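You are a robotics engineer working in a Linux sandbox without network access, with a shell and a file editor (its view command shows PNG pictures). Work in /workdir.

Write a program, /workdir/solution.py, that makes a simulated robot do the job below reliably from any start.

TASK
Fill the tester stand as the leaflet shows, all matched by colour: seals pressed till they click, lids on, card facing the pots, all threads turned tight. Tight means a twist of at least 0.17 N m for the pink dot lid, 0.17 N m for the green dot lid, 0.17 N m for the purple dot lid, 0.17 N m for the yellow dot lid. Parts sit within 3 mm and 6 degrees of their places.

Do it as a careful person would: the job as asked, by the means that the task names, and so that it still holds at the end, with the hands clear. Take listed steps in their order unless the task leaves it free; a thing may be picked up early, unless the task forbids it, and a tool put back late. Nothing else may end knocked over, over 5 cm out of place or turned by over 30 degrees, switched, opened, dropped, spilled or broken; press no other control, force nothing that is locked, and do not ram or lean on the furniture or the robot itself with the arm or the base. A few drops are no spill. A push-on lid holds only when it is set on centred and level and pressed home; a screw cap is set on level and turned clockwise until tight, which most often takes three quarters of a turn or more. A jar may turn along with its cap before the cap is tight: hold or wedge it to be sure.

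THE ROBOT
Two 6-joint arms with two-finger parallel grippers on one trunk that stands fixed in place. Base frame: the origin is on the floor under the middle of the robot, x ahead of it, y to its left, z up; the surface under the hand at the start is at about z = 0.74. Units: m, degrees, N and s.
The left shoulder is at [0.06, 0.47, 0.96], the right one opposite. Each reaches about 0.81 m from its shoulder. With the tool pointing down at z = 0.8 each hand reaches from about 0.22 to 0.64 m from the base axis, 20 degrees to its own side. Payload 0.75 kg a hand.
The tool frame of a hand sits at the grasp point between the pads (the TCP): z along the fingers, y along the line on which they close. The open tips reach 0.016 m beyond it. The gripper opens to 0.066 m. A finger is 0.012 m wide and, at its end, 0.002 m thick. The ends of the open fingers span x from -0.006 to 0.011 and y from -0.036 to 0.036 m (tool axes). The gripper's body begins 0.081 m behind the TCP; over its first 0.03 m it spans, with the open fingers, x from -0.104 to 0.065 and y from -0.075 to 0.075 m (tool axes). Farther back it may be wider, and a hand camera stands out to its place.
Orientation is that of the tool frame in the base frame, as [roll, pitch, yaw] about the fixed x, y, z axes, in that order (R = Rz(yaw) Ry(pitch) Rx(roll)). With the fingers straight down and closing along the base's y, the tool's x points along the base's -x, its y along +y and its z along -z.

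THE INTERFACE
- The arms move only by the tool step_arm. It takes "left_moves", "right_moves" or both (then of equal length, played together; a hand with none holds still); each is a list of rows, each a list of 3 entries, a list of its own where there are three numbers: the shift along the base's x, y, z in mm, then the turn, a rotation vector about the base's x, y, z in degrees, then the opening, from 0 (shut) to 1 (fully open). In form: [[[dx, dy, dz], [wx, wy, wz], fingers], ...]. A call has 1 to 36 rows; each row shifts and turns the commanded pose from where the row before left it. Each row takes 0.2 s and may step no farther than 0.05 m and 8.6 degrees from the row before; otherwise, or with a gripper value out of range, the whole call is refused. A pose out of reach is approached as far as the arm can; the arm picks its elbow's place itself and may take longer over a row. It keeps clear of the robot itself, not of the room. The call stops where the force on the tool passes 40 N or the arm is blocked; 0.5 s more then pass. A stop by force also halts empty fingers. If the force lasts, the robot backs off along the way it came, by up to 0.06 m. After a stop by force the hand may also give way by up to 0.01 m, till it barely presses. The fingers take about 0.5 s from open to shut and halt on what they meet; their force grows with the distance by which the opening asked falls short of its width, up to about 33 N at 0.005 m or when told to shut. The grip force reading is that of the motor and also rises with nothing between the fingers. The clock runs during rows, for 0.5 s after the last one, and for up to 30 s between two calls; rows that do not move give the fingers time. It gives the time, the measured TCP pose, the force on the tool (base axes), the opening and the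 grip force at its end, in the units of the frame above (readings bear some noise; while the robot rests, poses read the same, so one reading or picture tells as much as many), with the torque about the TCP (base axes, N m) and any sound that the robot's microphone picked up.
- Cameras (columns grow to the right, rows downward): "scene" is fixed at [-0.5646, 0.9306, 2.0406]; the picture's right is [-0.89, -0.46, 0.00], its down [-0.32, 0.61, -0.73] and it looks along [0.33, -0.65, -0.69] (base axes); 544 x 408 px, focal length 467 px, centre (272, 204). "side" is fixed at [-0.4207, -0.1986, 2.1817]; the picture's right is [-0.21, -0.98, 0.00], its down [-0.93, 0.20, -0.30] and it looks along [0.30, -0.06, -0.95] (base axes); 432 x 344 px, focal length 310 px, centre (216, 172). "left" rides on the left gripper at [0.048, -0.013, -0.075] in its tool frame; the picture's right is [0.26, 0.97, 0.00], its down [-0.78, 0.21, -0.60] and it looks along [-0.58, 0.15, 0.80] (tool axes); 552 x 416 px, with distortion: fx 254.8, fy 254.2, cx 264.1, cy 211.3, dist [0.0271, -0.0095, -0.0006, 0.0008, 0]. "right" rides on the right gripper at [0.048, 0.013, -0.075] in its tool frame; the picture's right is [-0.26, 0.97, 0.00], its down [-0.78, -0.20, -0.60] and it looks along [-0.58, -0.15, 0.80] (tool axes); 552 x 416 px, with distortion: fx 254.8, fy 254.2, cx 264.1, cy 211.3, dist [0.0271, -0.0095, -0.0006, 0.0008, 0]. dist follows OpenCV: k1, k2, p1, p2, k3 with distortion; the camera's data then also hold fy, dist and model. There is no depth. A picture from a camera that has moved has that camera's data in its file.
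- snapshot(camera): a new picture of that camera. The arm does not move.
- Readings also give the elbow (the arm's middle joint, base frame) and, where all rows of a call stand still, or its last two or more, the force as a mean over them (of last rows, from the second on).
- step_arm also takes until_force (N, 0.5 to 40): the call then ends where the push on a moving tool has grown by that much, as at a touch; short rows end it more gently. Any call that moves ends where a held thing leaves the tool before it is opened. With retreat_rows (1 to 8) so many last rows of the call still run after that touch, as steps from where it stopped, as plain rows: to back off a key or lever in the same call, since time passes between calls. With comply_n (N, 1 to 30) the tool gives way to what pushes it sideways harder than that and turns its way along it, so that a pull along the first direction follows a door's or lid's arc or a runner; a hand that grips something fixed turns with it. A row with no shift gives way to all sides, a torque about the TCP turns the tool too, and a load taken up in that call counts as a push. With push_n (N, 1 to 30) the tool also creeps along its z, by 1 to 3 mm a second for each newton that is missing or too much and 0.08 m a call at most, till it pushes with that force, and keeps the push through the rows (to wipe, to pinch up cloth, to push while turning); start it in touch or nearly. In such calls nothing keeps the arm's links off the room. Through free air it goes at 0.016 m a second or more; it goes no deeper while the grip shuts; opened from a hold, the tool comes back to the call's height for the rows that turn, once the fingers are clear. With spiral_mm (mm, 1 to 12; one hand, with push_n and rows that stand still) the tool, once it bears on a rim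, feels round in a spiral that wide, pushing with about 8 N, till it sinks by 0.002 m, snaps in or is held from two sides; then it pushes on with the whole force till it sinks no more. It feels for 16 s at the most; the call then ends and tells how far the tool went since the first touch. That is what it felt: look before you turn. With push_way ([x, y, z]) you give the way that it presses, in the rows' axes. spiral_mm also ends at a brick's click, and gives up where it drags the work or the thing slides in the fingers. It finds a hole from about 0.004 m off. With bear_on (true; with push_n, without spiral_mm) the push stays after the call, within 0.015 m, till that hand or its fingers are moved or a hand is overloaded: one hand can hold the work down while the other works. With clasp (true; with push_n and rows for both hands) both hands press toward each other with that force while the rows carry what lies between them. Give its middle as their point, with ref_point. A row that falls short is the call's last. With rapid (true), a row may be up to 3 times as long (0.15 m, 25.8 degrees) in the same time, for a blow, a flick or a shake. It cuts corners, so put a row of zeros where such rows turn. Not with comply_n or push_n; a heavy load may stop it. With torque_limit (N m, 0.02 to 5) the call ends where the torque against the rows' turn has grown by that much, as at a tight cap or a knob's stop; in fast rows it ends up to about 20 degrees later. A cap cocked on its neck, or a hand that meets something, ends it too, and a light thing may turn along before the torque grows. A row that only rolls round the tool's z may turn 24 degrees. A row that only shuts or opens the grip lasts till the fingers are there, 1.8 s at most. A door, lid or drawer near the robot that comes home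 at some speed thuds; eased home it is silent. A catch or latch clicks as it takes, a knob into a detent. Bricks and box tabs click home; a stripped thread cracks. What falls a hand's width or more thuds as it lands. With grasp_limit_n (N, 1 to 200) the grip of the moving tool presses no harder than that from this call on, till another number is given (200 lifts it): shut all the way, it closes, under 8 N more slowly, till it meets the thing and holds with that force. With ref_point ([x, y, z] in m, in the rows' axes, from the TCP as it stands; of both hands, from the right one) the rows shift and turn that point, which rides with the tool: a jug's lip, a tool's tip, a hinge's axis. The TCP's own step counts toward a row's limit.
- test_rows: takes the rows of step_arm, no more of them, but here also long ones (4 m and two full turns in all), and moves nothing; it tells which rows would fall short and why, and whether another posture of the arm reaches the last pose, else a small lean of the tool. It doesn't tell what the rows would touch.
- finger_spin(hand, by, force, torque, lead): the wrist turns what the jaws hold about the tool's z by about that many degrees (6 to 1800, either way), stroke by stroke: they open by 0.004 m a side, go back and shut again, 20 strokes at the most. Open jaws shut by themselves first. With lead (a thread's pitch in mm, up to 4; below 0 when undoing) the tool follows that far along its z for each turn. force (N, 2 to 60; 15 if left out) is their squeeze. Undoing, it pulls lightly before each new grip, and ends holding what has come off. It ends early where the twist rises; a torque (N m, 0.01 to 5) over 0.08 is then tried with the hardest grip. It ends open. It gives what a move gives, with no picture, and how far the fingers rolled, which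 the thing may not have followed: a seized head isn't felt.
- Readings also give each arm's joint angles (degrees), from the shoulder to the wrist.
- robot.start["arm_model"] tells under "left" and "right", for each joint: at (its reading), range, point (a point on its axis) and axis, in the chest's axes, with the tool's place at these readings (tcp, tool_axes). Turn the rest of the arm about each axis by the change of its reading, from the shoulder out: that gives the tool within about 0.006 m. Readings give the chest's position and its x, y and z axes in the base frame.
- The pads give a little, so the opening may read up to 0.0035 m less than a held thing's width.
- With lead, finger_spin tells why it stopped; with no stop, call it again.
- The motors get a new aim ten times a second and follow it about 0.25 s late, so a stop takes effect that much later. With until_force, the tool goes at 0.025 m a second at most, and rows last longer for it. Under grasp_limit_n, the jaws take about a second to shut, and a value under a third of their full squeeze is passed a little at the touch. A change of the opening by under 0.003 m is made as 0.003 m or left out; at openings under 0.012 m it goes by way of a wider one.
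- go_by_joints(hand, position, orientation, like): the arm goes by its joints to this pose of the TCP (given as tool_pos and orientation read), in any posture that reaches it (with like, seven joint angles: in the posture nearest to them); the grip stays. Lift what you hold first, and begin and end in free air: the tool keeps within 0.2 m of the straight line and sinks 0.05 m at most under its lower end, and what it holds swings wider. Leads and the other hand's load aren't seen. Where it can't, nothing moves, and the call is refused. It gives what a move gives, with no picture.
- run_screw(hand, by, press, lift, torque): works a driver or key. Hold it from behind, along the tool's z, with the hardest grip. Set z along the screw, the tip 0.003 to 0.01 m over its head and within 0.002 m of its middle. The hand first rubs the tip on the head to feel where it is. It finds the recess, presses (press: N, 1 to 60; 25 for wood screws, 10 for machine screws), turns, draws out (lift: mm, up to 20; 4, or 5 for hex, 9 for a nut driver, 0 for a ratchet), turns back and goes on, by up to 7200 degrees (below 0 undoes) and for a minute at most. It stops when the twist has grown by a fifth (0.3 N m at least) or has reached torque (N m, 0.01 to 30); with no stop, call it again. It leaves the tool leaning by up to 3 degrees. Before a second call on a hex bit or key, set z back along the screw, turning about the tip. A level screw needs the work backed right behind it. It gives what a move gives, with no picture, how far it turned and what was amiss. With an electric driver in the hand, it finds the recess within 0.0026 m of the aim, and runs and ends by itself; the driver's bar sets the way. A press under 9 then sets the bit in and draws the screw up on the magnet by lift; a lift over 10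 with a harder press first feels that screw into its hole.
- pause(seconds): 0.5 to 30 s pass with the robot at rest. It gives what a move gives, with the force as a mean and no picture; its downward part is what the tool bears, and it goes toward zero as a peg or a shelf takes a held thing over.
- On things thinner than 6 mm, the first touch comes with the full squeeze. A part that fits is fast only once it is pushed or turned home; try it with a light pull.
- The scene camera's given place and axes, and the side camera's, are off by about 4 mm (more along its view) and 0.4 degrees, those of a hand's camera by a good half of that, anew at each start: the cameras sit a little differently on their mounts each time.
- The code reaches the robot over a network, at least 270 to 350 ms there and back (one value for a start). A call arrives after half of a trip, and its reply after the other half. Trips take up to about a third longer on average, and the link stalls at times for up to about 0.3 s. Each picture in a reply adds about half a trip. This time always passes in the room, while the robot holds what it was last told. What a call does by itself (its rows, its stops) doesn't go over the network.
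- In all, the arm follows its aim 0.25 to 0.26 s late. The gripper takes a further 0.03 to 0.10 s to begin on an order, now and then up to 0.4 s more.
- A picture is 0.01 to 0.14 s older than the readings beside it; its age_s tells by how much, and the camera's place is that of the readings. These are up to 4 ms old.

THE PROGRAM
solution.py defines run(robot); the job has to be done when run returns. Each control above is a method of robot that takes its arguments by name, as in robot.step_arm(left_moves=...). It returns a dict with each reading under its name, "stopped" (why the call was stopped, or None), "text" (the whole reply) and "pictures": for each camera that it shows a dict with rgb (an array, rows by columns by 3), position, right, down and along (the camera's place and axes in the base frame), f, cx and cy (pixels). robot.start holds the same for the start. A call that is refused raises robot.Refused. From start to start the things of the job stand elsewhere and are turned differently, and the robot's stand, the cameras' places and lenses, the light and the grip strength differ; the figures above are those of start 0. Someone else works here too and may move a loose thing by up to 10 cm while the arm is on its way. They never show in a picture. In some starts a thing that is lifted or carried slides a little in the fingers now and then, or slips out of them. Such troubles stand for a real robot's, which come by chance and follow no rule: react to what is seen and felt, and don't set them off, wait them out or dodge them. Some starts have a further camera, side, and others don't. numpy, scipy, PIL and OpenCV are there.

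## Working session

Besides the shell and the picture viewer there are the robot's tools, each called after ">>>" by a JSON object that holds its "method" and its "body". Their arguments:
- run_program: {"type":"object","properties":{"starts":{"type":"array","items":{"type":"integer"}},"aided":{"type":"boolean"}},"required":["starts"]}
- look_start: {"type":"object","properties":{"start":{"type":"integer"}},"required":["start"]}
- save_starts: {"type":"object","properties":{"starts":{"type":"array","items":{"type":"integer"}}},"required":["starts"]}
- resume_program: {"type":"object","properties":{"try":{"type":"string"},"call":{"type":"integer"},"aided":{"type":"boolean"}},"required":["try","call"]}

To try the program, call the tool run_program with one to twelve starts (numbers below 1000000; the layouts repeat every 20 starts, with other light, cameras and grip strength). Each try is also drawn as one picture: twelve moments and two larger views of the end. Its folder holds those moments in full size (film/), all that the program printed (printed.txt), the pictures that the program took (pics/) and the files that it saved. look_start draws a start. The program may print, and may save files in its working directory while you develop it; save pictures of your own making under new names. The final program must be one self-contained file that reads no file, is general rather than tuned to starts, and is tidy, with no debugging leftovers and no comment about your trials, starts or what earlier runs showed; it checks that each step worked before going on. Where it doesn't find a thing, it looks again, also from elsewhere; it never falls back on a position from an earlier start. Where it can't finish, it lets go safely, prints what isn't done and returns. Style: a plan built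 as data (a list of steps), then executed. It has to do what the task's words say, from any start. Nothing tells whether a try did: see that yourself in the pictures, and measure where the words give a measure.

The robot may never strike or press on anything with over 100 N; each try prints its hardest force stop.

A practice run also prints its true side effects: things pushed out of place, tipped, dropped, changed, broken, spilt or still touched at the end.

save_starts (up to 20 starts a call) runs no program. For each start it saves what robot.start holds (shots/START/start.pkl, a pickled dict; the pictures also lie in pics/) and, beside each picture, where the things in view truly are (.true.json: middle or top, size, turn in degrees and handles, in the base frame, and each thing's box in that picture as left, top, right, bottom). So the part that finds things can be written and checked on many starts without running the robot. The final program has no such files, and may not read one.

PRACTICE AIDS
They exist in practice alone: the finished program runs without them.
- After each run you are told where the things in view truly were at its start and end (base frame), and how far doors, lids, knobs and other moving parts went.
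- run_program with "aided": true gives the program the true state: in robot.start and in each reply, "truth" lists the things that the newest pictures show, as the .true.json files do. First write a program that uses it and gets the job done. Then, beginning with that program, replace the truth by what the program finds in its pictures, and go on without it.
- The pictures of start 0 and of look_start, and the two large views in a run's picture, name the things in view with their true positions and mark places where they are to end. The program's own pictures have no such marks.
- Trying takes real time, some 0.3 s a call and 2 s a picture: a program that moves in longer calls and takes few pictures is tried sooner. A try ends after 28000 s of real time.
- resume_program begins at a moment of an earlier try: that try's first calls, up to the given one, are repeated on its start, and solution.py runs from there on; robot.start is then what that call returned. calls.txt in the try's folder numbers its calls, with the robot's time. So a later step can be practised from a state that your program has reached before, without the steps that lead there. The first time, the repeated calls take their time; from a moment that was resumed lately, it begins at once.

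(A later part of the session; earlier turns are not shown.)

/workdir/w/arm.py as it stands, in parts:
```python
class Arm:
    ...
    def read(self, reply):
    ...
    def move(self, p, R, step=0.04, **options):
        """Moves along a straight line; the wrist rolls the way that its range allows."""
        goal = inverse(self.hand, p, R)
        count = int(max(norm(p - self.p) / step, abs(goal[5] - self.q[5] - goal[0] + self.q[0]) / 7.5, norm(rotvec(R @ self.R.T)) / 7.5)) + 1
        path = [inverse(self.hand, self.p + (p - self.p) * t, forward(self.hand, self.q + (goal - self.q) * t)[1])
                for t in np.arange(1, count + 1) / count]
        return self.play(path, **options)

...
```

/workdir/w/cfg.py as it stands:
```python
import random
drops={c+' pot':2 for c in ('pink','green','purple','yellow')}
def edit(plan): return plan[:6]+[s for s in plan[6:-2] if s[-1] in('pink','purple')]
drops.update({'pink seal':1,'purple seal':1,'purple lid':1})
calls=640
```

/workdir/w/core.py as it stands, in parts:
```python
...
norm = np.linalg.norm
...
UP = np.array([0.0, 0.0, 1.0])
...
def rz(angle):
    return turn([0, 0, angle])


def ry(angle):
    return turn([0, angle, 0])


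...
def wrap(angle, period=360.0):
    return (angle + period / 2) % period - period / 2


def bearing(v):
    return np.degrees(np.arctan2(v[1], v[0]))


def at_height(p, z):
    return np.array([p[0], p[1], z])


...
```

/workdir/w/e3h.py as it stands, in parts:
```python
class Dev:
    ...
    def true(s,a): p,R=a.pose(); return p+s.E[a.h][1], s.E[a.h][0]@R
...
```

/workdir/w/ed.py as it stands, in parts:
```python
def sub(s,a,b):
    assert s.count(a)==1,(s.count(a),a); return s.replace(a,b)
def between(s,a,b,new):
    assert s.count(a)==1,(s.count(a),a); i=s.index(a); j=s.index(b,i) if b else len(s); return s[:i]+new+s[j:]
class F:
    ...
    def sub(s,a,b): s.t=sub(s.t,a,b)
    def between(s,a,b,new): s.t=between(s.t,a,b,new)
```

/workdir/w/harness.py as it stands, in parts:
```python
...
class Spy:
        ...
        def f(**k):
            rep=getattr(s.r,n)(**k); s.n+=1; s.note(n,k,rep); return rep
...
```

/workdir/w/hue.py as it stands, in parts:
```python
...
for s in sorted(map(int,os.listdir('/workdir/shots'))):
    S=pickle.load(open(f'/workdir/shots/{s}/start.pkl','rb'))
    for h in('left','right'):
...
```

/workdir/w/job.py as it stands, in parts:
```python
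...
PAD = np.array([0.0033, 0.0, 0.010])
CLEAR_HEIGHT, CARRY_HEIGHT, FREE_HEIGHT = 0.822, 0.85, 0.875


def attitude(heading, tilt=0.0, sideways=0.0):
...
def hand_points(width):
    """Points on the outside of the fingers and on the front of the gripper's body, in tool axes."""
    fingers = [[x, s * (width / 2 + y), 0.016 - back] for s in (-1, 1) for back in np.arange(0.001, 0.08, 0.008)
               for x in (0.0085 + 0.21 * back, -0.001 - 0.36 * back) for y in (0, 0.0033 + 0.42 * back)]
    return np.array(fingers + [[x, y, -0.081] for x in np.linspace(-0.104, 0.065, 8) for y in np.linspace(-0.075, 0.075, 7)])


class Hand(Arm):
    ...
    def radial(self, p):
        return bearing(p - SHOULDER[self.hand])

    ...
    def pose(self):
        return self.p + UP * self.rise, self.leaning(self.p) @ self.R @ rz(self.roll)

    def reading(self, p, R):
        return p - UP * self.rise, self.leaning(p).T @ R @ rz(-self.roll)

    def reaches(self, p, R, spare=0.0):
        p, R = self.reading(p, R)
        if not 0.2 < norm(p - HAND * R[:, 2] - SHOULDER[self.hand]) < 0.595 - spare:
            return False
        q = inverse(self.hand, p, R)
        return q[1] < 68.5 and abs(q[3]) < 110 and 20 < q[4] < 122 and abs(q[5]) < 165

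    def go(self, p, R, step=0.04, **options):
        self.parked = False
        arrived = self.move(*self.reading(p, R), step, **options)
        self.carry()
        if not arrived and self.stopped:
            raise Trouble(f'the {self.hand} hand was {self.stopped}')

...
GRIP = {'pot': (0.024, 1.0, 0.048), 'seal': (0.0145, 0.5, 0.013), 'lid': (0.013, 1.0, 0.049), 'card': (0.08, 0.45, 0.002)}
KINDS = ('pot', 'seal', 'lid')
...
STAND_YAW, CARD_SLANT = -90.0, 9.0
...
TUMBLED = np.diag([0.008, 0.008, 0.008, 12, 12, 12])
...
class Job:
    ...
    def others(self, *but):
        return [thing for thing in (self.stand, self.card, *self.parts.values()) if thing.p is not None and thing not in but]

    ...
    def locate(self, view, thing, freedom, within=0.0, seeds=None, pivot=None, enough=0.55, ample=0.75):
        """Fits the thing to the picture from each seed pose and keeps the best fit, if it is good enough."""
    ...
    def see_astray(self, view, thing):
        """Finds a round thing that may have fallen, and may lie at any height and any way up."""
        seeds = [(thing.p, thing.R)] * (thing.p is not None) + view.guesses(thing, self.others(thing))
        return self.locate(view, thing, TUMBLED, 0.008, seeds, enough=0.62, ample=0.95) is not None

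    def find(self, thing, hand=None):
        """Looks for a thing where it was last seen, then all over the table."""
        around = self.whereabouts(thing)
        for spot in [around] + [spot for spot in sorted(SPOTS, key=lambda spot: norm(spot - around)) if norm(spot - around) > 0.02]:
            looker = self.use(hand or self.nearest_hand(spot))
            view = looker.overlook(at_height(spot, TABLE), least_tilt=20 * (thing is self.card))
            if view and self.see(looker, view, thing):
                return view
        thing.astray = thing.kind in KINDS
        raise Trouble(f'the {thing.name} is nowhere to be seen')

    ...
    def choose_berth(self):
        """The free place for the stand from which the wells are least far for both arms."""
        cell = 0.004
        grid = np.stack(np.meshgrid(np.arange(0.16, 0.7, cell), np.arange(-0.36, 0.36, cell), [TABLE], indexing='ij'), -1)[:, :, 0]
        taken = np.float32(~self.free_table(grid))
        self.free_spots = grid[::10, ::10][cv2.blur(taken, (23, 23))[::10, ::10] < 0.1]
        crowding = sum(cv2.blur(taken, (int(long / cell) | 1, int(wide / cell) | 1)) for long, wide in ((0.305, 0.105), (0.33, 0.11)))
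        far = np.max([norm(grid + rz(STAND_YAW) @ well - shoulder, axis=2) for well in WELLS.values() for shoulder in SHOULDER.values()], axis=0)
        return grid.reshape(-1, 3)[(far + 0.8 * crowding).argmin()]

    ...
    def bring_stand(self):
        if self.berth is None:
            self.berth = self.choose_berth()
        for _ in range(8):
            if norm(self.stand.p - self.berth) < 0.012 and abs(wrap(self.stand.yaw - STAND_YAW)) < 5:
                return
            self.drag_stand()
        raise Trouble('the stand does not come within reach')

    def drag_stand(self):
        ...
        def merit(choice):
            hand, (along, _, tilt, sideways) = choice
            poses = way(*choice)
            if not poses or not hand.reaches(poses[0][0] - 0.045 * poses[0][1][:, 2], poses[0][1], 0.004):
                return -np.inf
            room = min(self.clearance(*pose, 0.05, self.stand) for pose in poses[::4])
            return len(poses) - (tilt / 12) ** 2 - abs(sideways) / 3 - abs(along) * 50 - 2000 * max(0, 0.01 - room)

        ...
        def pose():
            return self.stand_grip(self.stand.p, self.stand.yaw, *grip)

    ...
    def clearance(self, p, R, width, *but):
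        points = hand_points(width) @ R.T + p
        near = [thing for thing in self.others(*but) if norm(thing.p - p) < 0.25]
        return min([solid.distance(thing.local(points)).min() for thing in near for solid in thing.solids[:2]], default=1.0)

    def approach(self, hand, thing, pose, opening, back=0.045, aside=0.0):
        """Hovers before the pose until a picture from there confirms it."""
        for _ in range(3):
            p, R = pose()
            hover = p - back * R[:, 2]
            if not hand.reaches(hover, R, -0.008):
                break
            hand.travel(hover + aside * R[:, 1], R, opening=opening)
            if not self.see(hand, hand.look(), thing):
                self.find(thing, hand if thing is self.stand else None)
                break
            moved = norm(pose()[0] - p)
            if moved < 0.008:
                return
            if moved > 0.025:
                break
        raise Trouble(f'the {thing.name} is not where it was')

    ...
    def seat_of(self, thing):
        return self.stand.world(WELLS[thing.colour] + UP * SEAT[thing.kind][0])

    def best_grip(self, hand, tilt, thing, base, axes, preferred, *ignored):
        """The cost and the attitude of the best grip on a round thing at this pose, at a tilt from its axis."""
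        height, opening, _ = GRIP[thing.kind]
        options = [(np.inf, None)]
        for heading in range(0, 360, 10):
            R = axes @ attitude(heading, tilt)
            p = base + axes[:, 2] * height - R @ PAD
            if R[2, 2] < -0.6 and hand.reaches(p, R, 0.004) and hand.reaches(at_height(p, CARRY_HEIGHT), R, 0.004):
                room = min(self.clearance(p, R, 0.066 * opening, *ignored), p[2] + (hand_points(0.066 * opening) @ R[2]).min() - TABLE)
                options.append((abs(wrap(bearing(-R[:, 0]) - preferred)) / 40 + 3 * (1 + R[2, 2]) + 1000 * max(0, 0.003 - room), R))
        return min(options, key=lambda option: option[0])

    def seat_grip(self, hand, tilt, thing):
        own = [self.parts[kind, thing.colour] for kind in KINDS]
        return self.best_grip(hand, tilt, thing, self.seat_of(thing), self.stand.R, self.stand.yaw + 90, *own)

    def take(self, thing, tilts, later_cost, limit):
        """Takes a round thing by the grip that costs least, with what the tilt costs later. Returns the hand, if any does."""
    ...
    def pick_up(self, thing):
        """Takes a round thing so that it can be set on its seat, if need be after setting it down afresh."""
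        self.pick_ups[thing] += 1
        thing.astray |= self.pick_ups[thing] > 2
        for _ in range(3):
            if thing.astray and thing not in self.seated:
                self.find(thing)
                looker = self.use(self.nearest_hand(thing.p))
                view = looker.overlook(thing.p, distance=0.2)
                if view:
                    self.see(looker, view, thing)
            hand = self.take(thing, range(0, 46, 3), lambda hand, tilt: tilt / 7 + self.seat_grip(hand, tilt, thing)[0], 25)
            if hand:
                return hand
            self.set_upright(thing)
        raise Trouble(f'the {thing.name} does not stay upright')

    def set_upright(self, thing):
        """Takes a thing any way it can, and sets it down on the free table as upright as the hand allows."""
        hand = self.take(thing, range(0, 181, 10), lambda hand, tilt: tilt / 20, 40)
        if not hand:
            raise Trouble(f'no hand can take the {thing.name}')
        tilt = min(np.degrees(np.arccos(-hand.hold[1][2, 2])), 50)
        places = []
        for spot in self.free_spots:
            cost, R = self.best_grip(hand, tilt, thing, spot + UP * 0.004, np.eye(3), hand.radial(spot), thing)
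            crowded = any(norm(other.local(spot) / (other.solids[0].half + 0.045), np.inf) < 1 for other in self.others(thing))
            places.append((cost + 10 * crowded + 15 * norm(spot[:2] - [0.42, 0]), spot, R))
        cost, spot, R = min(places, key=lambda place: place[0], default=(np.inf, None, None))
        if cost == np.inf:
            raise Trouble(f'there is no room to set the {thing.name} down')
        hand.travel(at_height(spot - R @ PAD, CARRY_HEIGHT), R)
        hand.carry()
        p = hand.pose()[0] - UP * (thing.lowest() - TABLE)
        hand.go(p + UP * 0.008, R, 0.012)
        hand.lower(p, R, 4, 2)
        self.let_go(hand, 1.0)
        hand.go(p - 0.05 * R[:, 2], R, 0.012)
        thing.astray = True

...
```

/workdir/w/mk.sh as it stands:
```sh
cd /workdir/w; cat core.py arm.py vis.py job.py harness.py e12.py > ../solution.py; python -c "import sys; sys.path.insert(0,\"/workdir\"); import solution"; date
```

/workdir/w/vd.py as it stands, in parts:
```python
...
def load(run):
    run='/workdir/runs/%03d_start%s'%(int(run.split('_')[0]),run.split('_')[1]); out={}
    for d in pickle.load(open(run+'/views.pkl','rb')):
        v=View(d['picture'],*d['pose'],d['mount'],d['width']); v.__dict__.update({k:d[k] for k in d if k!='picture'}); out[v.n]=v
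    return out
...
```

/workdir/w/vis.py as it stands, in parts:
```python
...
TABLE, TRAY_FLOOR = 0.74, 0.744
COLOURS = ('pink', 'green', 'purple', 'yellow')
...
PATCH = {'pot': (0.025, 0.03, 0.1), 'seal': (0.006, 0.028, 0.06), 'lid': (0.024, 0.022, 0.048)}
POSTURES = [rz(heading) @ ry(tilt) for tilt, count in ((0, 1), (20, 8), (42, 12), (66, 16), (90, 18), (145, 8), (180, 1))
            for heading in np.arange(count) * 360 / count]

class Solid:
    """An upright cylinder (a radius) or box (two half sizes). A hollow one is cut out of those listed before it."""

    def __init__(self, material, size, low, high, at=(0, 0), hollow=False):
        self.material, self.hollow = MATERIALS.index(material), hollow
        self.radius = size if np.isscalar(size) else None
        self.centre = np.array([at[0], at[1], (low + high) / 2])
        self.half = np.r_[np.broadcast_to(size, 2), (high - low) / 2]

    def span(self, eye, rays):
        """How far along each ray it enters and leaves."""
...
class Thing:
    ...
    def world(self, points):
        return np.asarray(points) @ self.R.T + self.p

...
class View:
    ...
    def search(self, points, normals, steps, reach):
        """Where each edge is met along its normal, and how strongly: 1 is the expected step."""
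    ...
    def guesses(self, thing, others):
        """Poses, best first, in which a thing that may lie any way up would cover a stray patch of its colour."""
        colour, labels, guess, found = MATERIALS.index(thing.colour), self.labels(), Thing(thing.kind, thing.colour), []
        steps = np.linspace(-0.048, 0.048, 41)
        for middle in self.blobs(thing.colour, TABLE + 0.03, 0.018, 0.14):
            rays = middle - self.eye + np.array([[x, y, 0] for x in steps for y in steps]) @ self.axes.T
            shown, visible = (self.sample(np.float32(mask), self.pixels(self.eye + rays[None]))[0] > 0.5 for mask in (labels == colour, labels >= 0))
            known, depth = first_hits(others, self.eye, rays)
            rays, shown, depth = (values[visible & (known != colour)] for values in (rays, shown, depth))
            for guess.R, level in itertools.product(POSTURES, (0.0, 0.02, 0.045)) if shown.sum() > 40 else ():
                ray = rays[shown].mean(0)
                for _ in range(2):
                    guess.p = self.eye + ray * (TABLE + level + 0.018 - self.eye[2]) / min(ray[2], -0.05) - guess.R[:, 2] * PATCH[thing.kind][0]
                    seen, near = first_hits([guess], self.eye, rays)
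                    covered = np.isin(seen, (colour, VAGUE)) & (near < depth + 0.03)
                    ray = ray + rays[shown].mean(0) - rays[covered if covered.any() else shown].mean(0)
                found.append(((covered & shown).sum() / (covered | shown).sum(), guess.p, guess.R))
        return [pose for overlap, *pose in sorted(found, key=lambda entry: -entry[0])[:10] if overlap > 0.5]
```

```bash
cd /workdir/w; cp job.py job_v5.py; cp vis.py vis_v5.py; cat > _e.py <<'E'
from ed import *
with F('job.py') as f:
    f.sub('''    """Points on the outside of the fingers and on the front of the gripper's body, in tool axes."""''','''    """Points on the outside of the fingers and on the gripper's body, in tool axes."""''')
    f.sub('''    return np.array(fingers + [[x, y, -0.081] for x in np.linspace(-0.104, 0.065, 8) for y in np.linspace(-0.075, 0.075, 7)])
''','''    body = itertools.product(np.linspace(-0.104, 0.065, 8), np.linspace(-0.075, 0.075, 7), (-0.081, -0.11, -0.14))
    return np.array(fingers + list(body))


def trunk_gap(p, R):
    """About how far a hand at this pose could come closer to the robot's trunk."""
    return p[0] - 0.225 + 0.77 * max(p[2] - 0.78, -0.015) - 0.047 * R[0, 2] - 0.027 * abs(R[0, 1])
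''')
    f.sub('''        arrived = self.move(*self.reading(p, R), step, **options)''','''        arrived = self.move(*self.reading(p, R), min(step, CARRY_STEP) if self.held else step, **options)''')
    f.sub('''CLEAR_HEIGHT, CARRY_HEIGHT, FREE_HEIGHT = 0.822, 0.85, 0.875
''','''CLEAR_HEIGHT, CARRY_HEIGHT, FREE_HEIGHT = 0.822, 0.85, 0.875
CARRY_STEP, HOVER = 0.018, 0.045
''')
    f.between('''        seeds = [(thing.p, thing.R)] * (thing.p is not None) + view.guesses''','''    def find(self, thing, hand=None):''','''        before, middle = (thing.p, thing.R), UP * GRIP[thing.kind][0]
        seeds = [before] * (thing.p is not None) + view.guesses(thing, self.others(thing))
        if self.locate(view, thing, TUMBLED, 0.008, seeds, enough=0.62, ample=0.95) is None or thing.lowest() < TABLE - 0.02:
            thing.p, thing.R = before
            return False
        if thing.R[2, 2] > np.cos(np.radians(12)):
            thing.p, thing.R = thing.world(middle) - middle, np.eye(3)
        return True

''')
    f.sub('''        """The free place for the stand from which the wells are least far for both arms."""''','''        """The free place for the stand from which the wells are least far for both arms, but not too near the trunk."""''')
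    f.sub('''        return grid.reshape(-1, 3)[(far + 0.8 * crowding).argmin()]''','''        return grid.reshape(-1, 3)[(np.maximum(0.285 - grid[..., 0], 0) + far + 0.8 * crowding).argmin()]''')
    f.sub('''        for _ in range(8):
            if norm(self.stand.p - self.berth) < 0.012 and abs(wrap(self.stand.yaw - STAND_YAW)) < 5:''','''        for slack in (1, 1, 1, 1.3, 1.6, 2, 2.5, 3):
            if norm(self.stand.p - self.berth) < 0.012 * slack and abs(wrap(self.stand.yaw - STAND_YAW)) < 5 * slack:''')
    f.sub('''poses[0][0] - 0.045 * poses[0][1][:, 2]''','''poses[0][0] - HOVER * poses[0][1][:, 2]''')
    f.sub('''opening, back=0.045, aside=0.0):''','''opening, back=HOVER, aside=0.0):''')
    f.between('''            if R[2, 2] < -0.6 and hand.reaches(p, R, 0.004)''','''        return min(options, key''','''            slant = np.degrees(np.arccos(np.clip(-R[2, 2], -1, 1)))
            if slant < 52 and all(hand.reaches(place, R, spare) for place, spare in (
                    (p, 0.004), (at_height(p, CARRY_HEIGHT), 0.004), (p - HOVER * R[:, 2], -0.002))):
                lowest = p[2] + (hand_points(0.066 * opening) @ R[2]).min()
                room = min(self.clearance(p, R, 0.066 * opening, *ignored), lowest - TABLE, trunk_gap(p, R))
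                options.append((abs(wrap(bearing(-R[:, 0]) - preferred)) / 40 + (slant / 23) ** 4 + 1000 * max(0, 0.003 - room), R))
''')
    f.sub('''self.seat_grip(hand, tilt, thing)[0], 25)''','''self.seat_grip(hand, tilt, thing)[0], 32)''')
    f.sub('''        hand = self.take(thing, range(0, 181, 10), lambda hand, tilt: tilt / 20, 40)''','''        hand = self.take(thing, range(0, 181, 10), lambda hand, tilt: tilt / 10, 50)''')
    f.sub('''        """Takes a thing any way it can, and sets it down on the free table as upright as the hand allows."""''','''        """Takes a thing any way it can, and sets it down on the free table so that it is upright or tips upright."""''')
    f.sub('''        tilt = min(np.degrees(np.arccos(-hand.hold[1][2, 2])), 50)
        places = []''','''        tilt, places = np.degrees(np.arccos(np.clip(-hand.hold[1][2, 2], -1, 1))), []
        tilt = min(tilt, max(tilt - 32, 30), 50)''')
with F('vis.py') as f:
    f.sub('''            for guess.R, level in itertools.product(POSTURES, (0.0, 0.02, 0.045)) if shown.sum() > 40 else ():''','''            for guess.R, level in itertools.product(POSTURES[thing.kind], (0.0, 0.02, 0.045)) if shown.sum() > 40 else ():''')
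    f.sub('''                found.append(((covered & shown).sum() / (covered | shown).sum(), guess.p, guess.R))''','''                found.append(((covered & shown).sum() / (covered | shown).sum() + 0.1 * (guess.R[2, 2] > 0.99), guess.p, guess.R))''')
    f.between('''POSTURES = [rz''','''

class Solid''','''ANY_WAY_UP = [rz(heading) @ ry(tilt) for tilt, count in ((0, 1), (20, 8), (42, 12), (66, 16), (90, 18), (145, 8), (180, 1))
              for heading in np.arange(count) * 360 / count]
POSTURES = {'pot': ANY_WAY_UP, 'seal': ANY_WAY_UP[:9], 'lid': ANY_WAY_UP}
''')
E
python _e.py; sh mk.sh; cat pl.py; cat ed.py; grep -n "POSTURES" -A2 vis.py | head -20
```

```text
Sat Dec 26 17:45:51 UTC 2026
import pickle,sys,numpy as np
np.set_printoptions(precision=2,suppress=True,linewidth=220,floatmode='fixed')
run=sys.argv[1]; d='/workdir/runs/%03d_start%s'%(int(run.split('_')[0]),run.split('_')[1]); a,b=int(sys.argv[2]),int(sys.argv[3])
for P in pickle.load(open(d+'/plays.pkl','rb')):
    if a<=P['n']<=b: print(P['n'],P['hand'][0],P['rows'],'move',(P['want']-P['q0'])[:3],'err',(P['q']-P['want'])[:5],'way',P['way'][:3].astype(int),'b-',P['bias'][0,:3],'b+',P['bias'][1,:3],int(P['push'][2]))
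def sub(s,a,b):
    assert s.count(a)==1,(s.count(a),a); return s.replace(a,b)
def between(s,a,b,new):
    assert s.count(a)==1,(s.count(a),a); i=s.index(a); j=s.index(b,i) if b else len(s); return s[:i]+new+s[j:]
class F:
    def __init__(s,n): s.n=n; s.t=open(n).read()
    def __enter__(s): return s
    def __exit__(s,e,*a):
        if e is None: open(s.n,'w').write(s.t)
    def sub(s,a,b): s.t=sub(s.t,a,b)
    def between(s,a,b,new): s.t=between(s.t,a,b,new)
21:POSTURES = {'pot': ANY_WAY_UP, 'seal': ANY_WAY_UP[:9], 'lid': ANY_WAY_UP}
22-
23-
--
325:            for guess.R, level in itertools.product(POSTURES[thing.kind], (0.0, 0.02, 0.045)) if shown.sum() > 40 else ():
326-                ray = rays[shown].mean(0)
327-                for _ in range(2):
```

```bash
cd /workdir/w; cat > pc.py <<'E'
import sys,glob,re,pickle,json,types,time
src=''.join(open(f).read() for f in ('core.py','arm.py','vis.py',sys.argv[1])); exec(src)
B={}
for f in sorted(glob.glob('/workdir/runs/0[23]*/trace.txt')):
    m=re.search(r'berth \[ *([-\d.]+) +([-\d.]+)',open(f).read())
    if m: B[int(re.search(r'start(\d+)',f)[1])%20]=np.array([max(float(m[1]),.284),float(m[2]),.74])
for L in sorted(B):
    d=f'/workdir/shots/{220+L}'; st=pickle.load(open(d+'/start.pkl','rb')); T={}
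    for f in glob.glob(d+'/**/*.true.json',recursive=True):
        j=json.load(open(f)); j=j if isinstance(j,list) else j.get('things',j)
        for t in j: T[t['name']]=t
    job=Job(types.SimpleNamespace(start=st)); job.stand.p,job.stand.R=B[L]+[.008,0,0],rz(-90)
    for t in job.parts.values():
        r=T.get(t.name.replace(' lid',' dot lid'))
        if r: t.p=at_height(r['centre'],.744)
    o=[]
    def grasp(h,t,pose,**k):
        R=pose()[1]; tl=round(np.degrees(np.arccos(np.clip(-R[2,2],-1,1)))); c,G=job.seat_grip(h,tl,t); c0=job.best_grip(h,tl,t,t.p,t.R,h.radial(t.p),t)[0]
        o.append('%s%d/%d'%(h.hand[0],tl,c+c0+tl/7))
    job.grasp=grasp; job.set_upright=lambda t:o.append('UPRIGHT')
    for k in KINDS:
        for c in COLOURS:
            t=job.parts[k,c]
            if t.p is None: o.append('?'); continue
            try: job.pick_up(t)
            except Trouble: pass
            t.p=job.seat_of(t); job.seated.append(t)
        o.append('|')
    print(L,B[L][:2],*o,flush=True)
E
timeout 560 python pc.py job.py
```

```text
1 [0.284 0.008] l0/0 l0/0 l0/0 l12/2 | r15/3 r0/0 r0/0 r0/0 | r15/4 r0/0 r0/0 r0/0 |
2 [0.288 0.028] l0/0 l0/0 l0/0 l9/1 | r21/5 r0/0 r0/0 r0/0 | r21/6 r0/0 r0/0 r0/0 |
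3 [0.292 0.028] l0/0 l0/0 l0/0 l9/1 | r21/5 r3/0 r0/0 r0/0 | r21/6 r3/0 r0/0 r0/0 |
4 [0.284 0.   ] l0/0 l0/0 l0/0 l12/3 | r15/3 r0/0 r0/0 r0/0 | r12/4 r0/0 r0/0 r0/0 |
5 [0.336 0.036] l0/0 l0/0 l0/0 l9/2 | r27/9 r9/2 r0/0 r0/0 | r27/10 r9/2 r0/0 r0/0 |
6 [0.3 0. ] l0/0 l0/0 l0/0 l15/4 | r15/3 r0/0 r0/0 r0/0 | r15/3 r0/0 r0/0 r0/0 |
7 [ 0.352 -0.044] l0/0 l0/0 l12/3 l33/15 | r9/2 r0/0 r0/0 r0/0 | r9/2 r0/0 r0/0 r0/0 |
8 [0.284 0.024] l0/0 l0/0 l0/0 l9/1 | r18/4 r0/0 r0/0 r0/0 | r18/5 r0/0 r0/0 r0/0 |
9 [0.34 0.  ] l0/0 l0/0 l0/0 l18/5 | r18/4 r0/0 r0/0 r0/0 | r18/5 r0/0 r0/0 r0/0 |
10 [0.284 0.02 ] l0/0 l0/0 l0/0 l9/2 | r18/4 r0/0 r0/0 r0/0 | r18/5 r0/0 r0/0 r0/0 |
11 [ 0.284 -0.048] l0/0 l0/0 l9/1 l24/8 | r0/0 r0/0 r0/0 r0/0 | r0/0 r0/0 r0/0 r0/0 |
12 [0.392 0.   ] l0/0 l0/0 l9/1 l27/9 | r27/8 r9/1 r0/0 r0/0 | r27/9 r9/1 r0/0 r0/0 |
13 [0.34  0.024] l0/0 l0/0 l0/0 l12/3 | r24/7 r9/1 r0/0 r0/0 | r24/8 r9/1 r0/0 r0/0 |
14 [0.34  0.016] l0/0 l0/0 l0/0 l15/3 | r24/6 r6/1 r0/0 r0/0 | r24/7 r6/1 r0/0 r0/0 |
15 [0.348 0.008] l0/0 l0/0 l0/0 l18/5 | r21/5 r6/0 r0/0 r0/0 | r21/6 r6/0 r0/0 r0/0 |
16 [0.292 0.028] l0/0 l0/0 l0/0 l9/1 | r21/5 r3/0 r0/0 r0/0 | r21/6 r3/0 r0/0 r0/0 |
17 [0.388 0.048] l0/0 l0/0 l0/0 l15/3 | r39/23 r18/4 r3/0 r0/0 | r39/23 r18/4 r0/0 r0/0 |
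18 [ 0.292 -0.04 ] l0/0 l0/0 l9/1 l24/7 | r6/0 r0/0 r0/0 r0/0 | r6/0 r0/0 r0/0 r0/0 |
19 [0.288 0.028] l0/0 l0/0 l0/0 l9/1 | r21/5 r0/0 r0/0 r0/0 | r21/6 r0/0 r0/0 r0/0 |
```

```bash
cd /workdir/w; echo "calls=950" > cfg.py; sh mk.sh
```

```text
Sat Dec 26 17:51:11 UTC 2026
```

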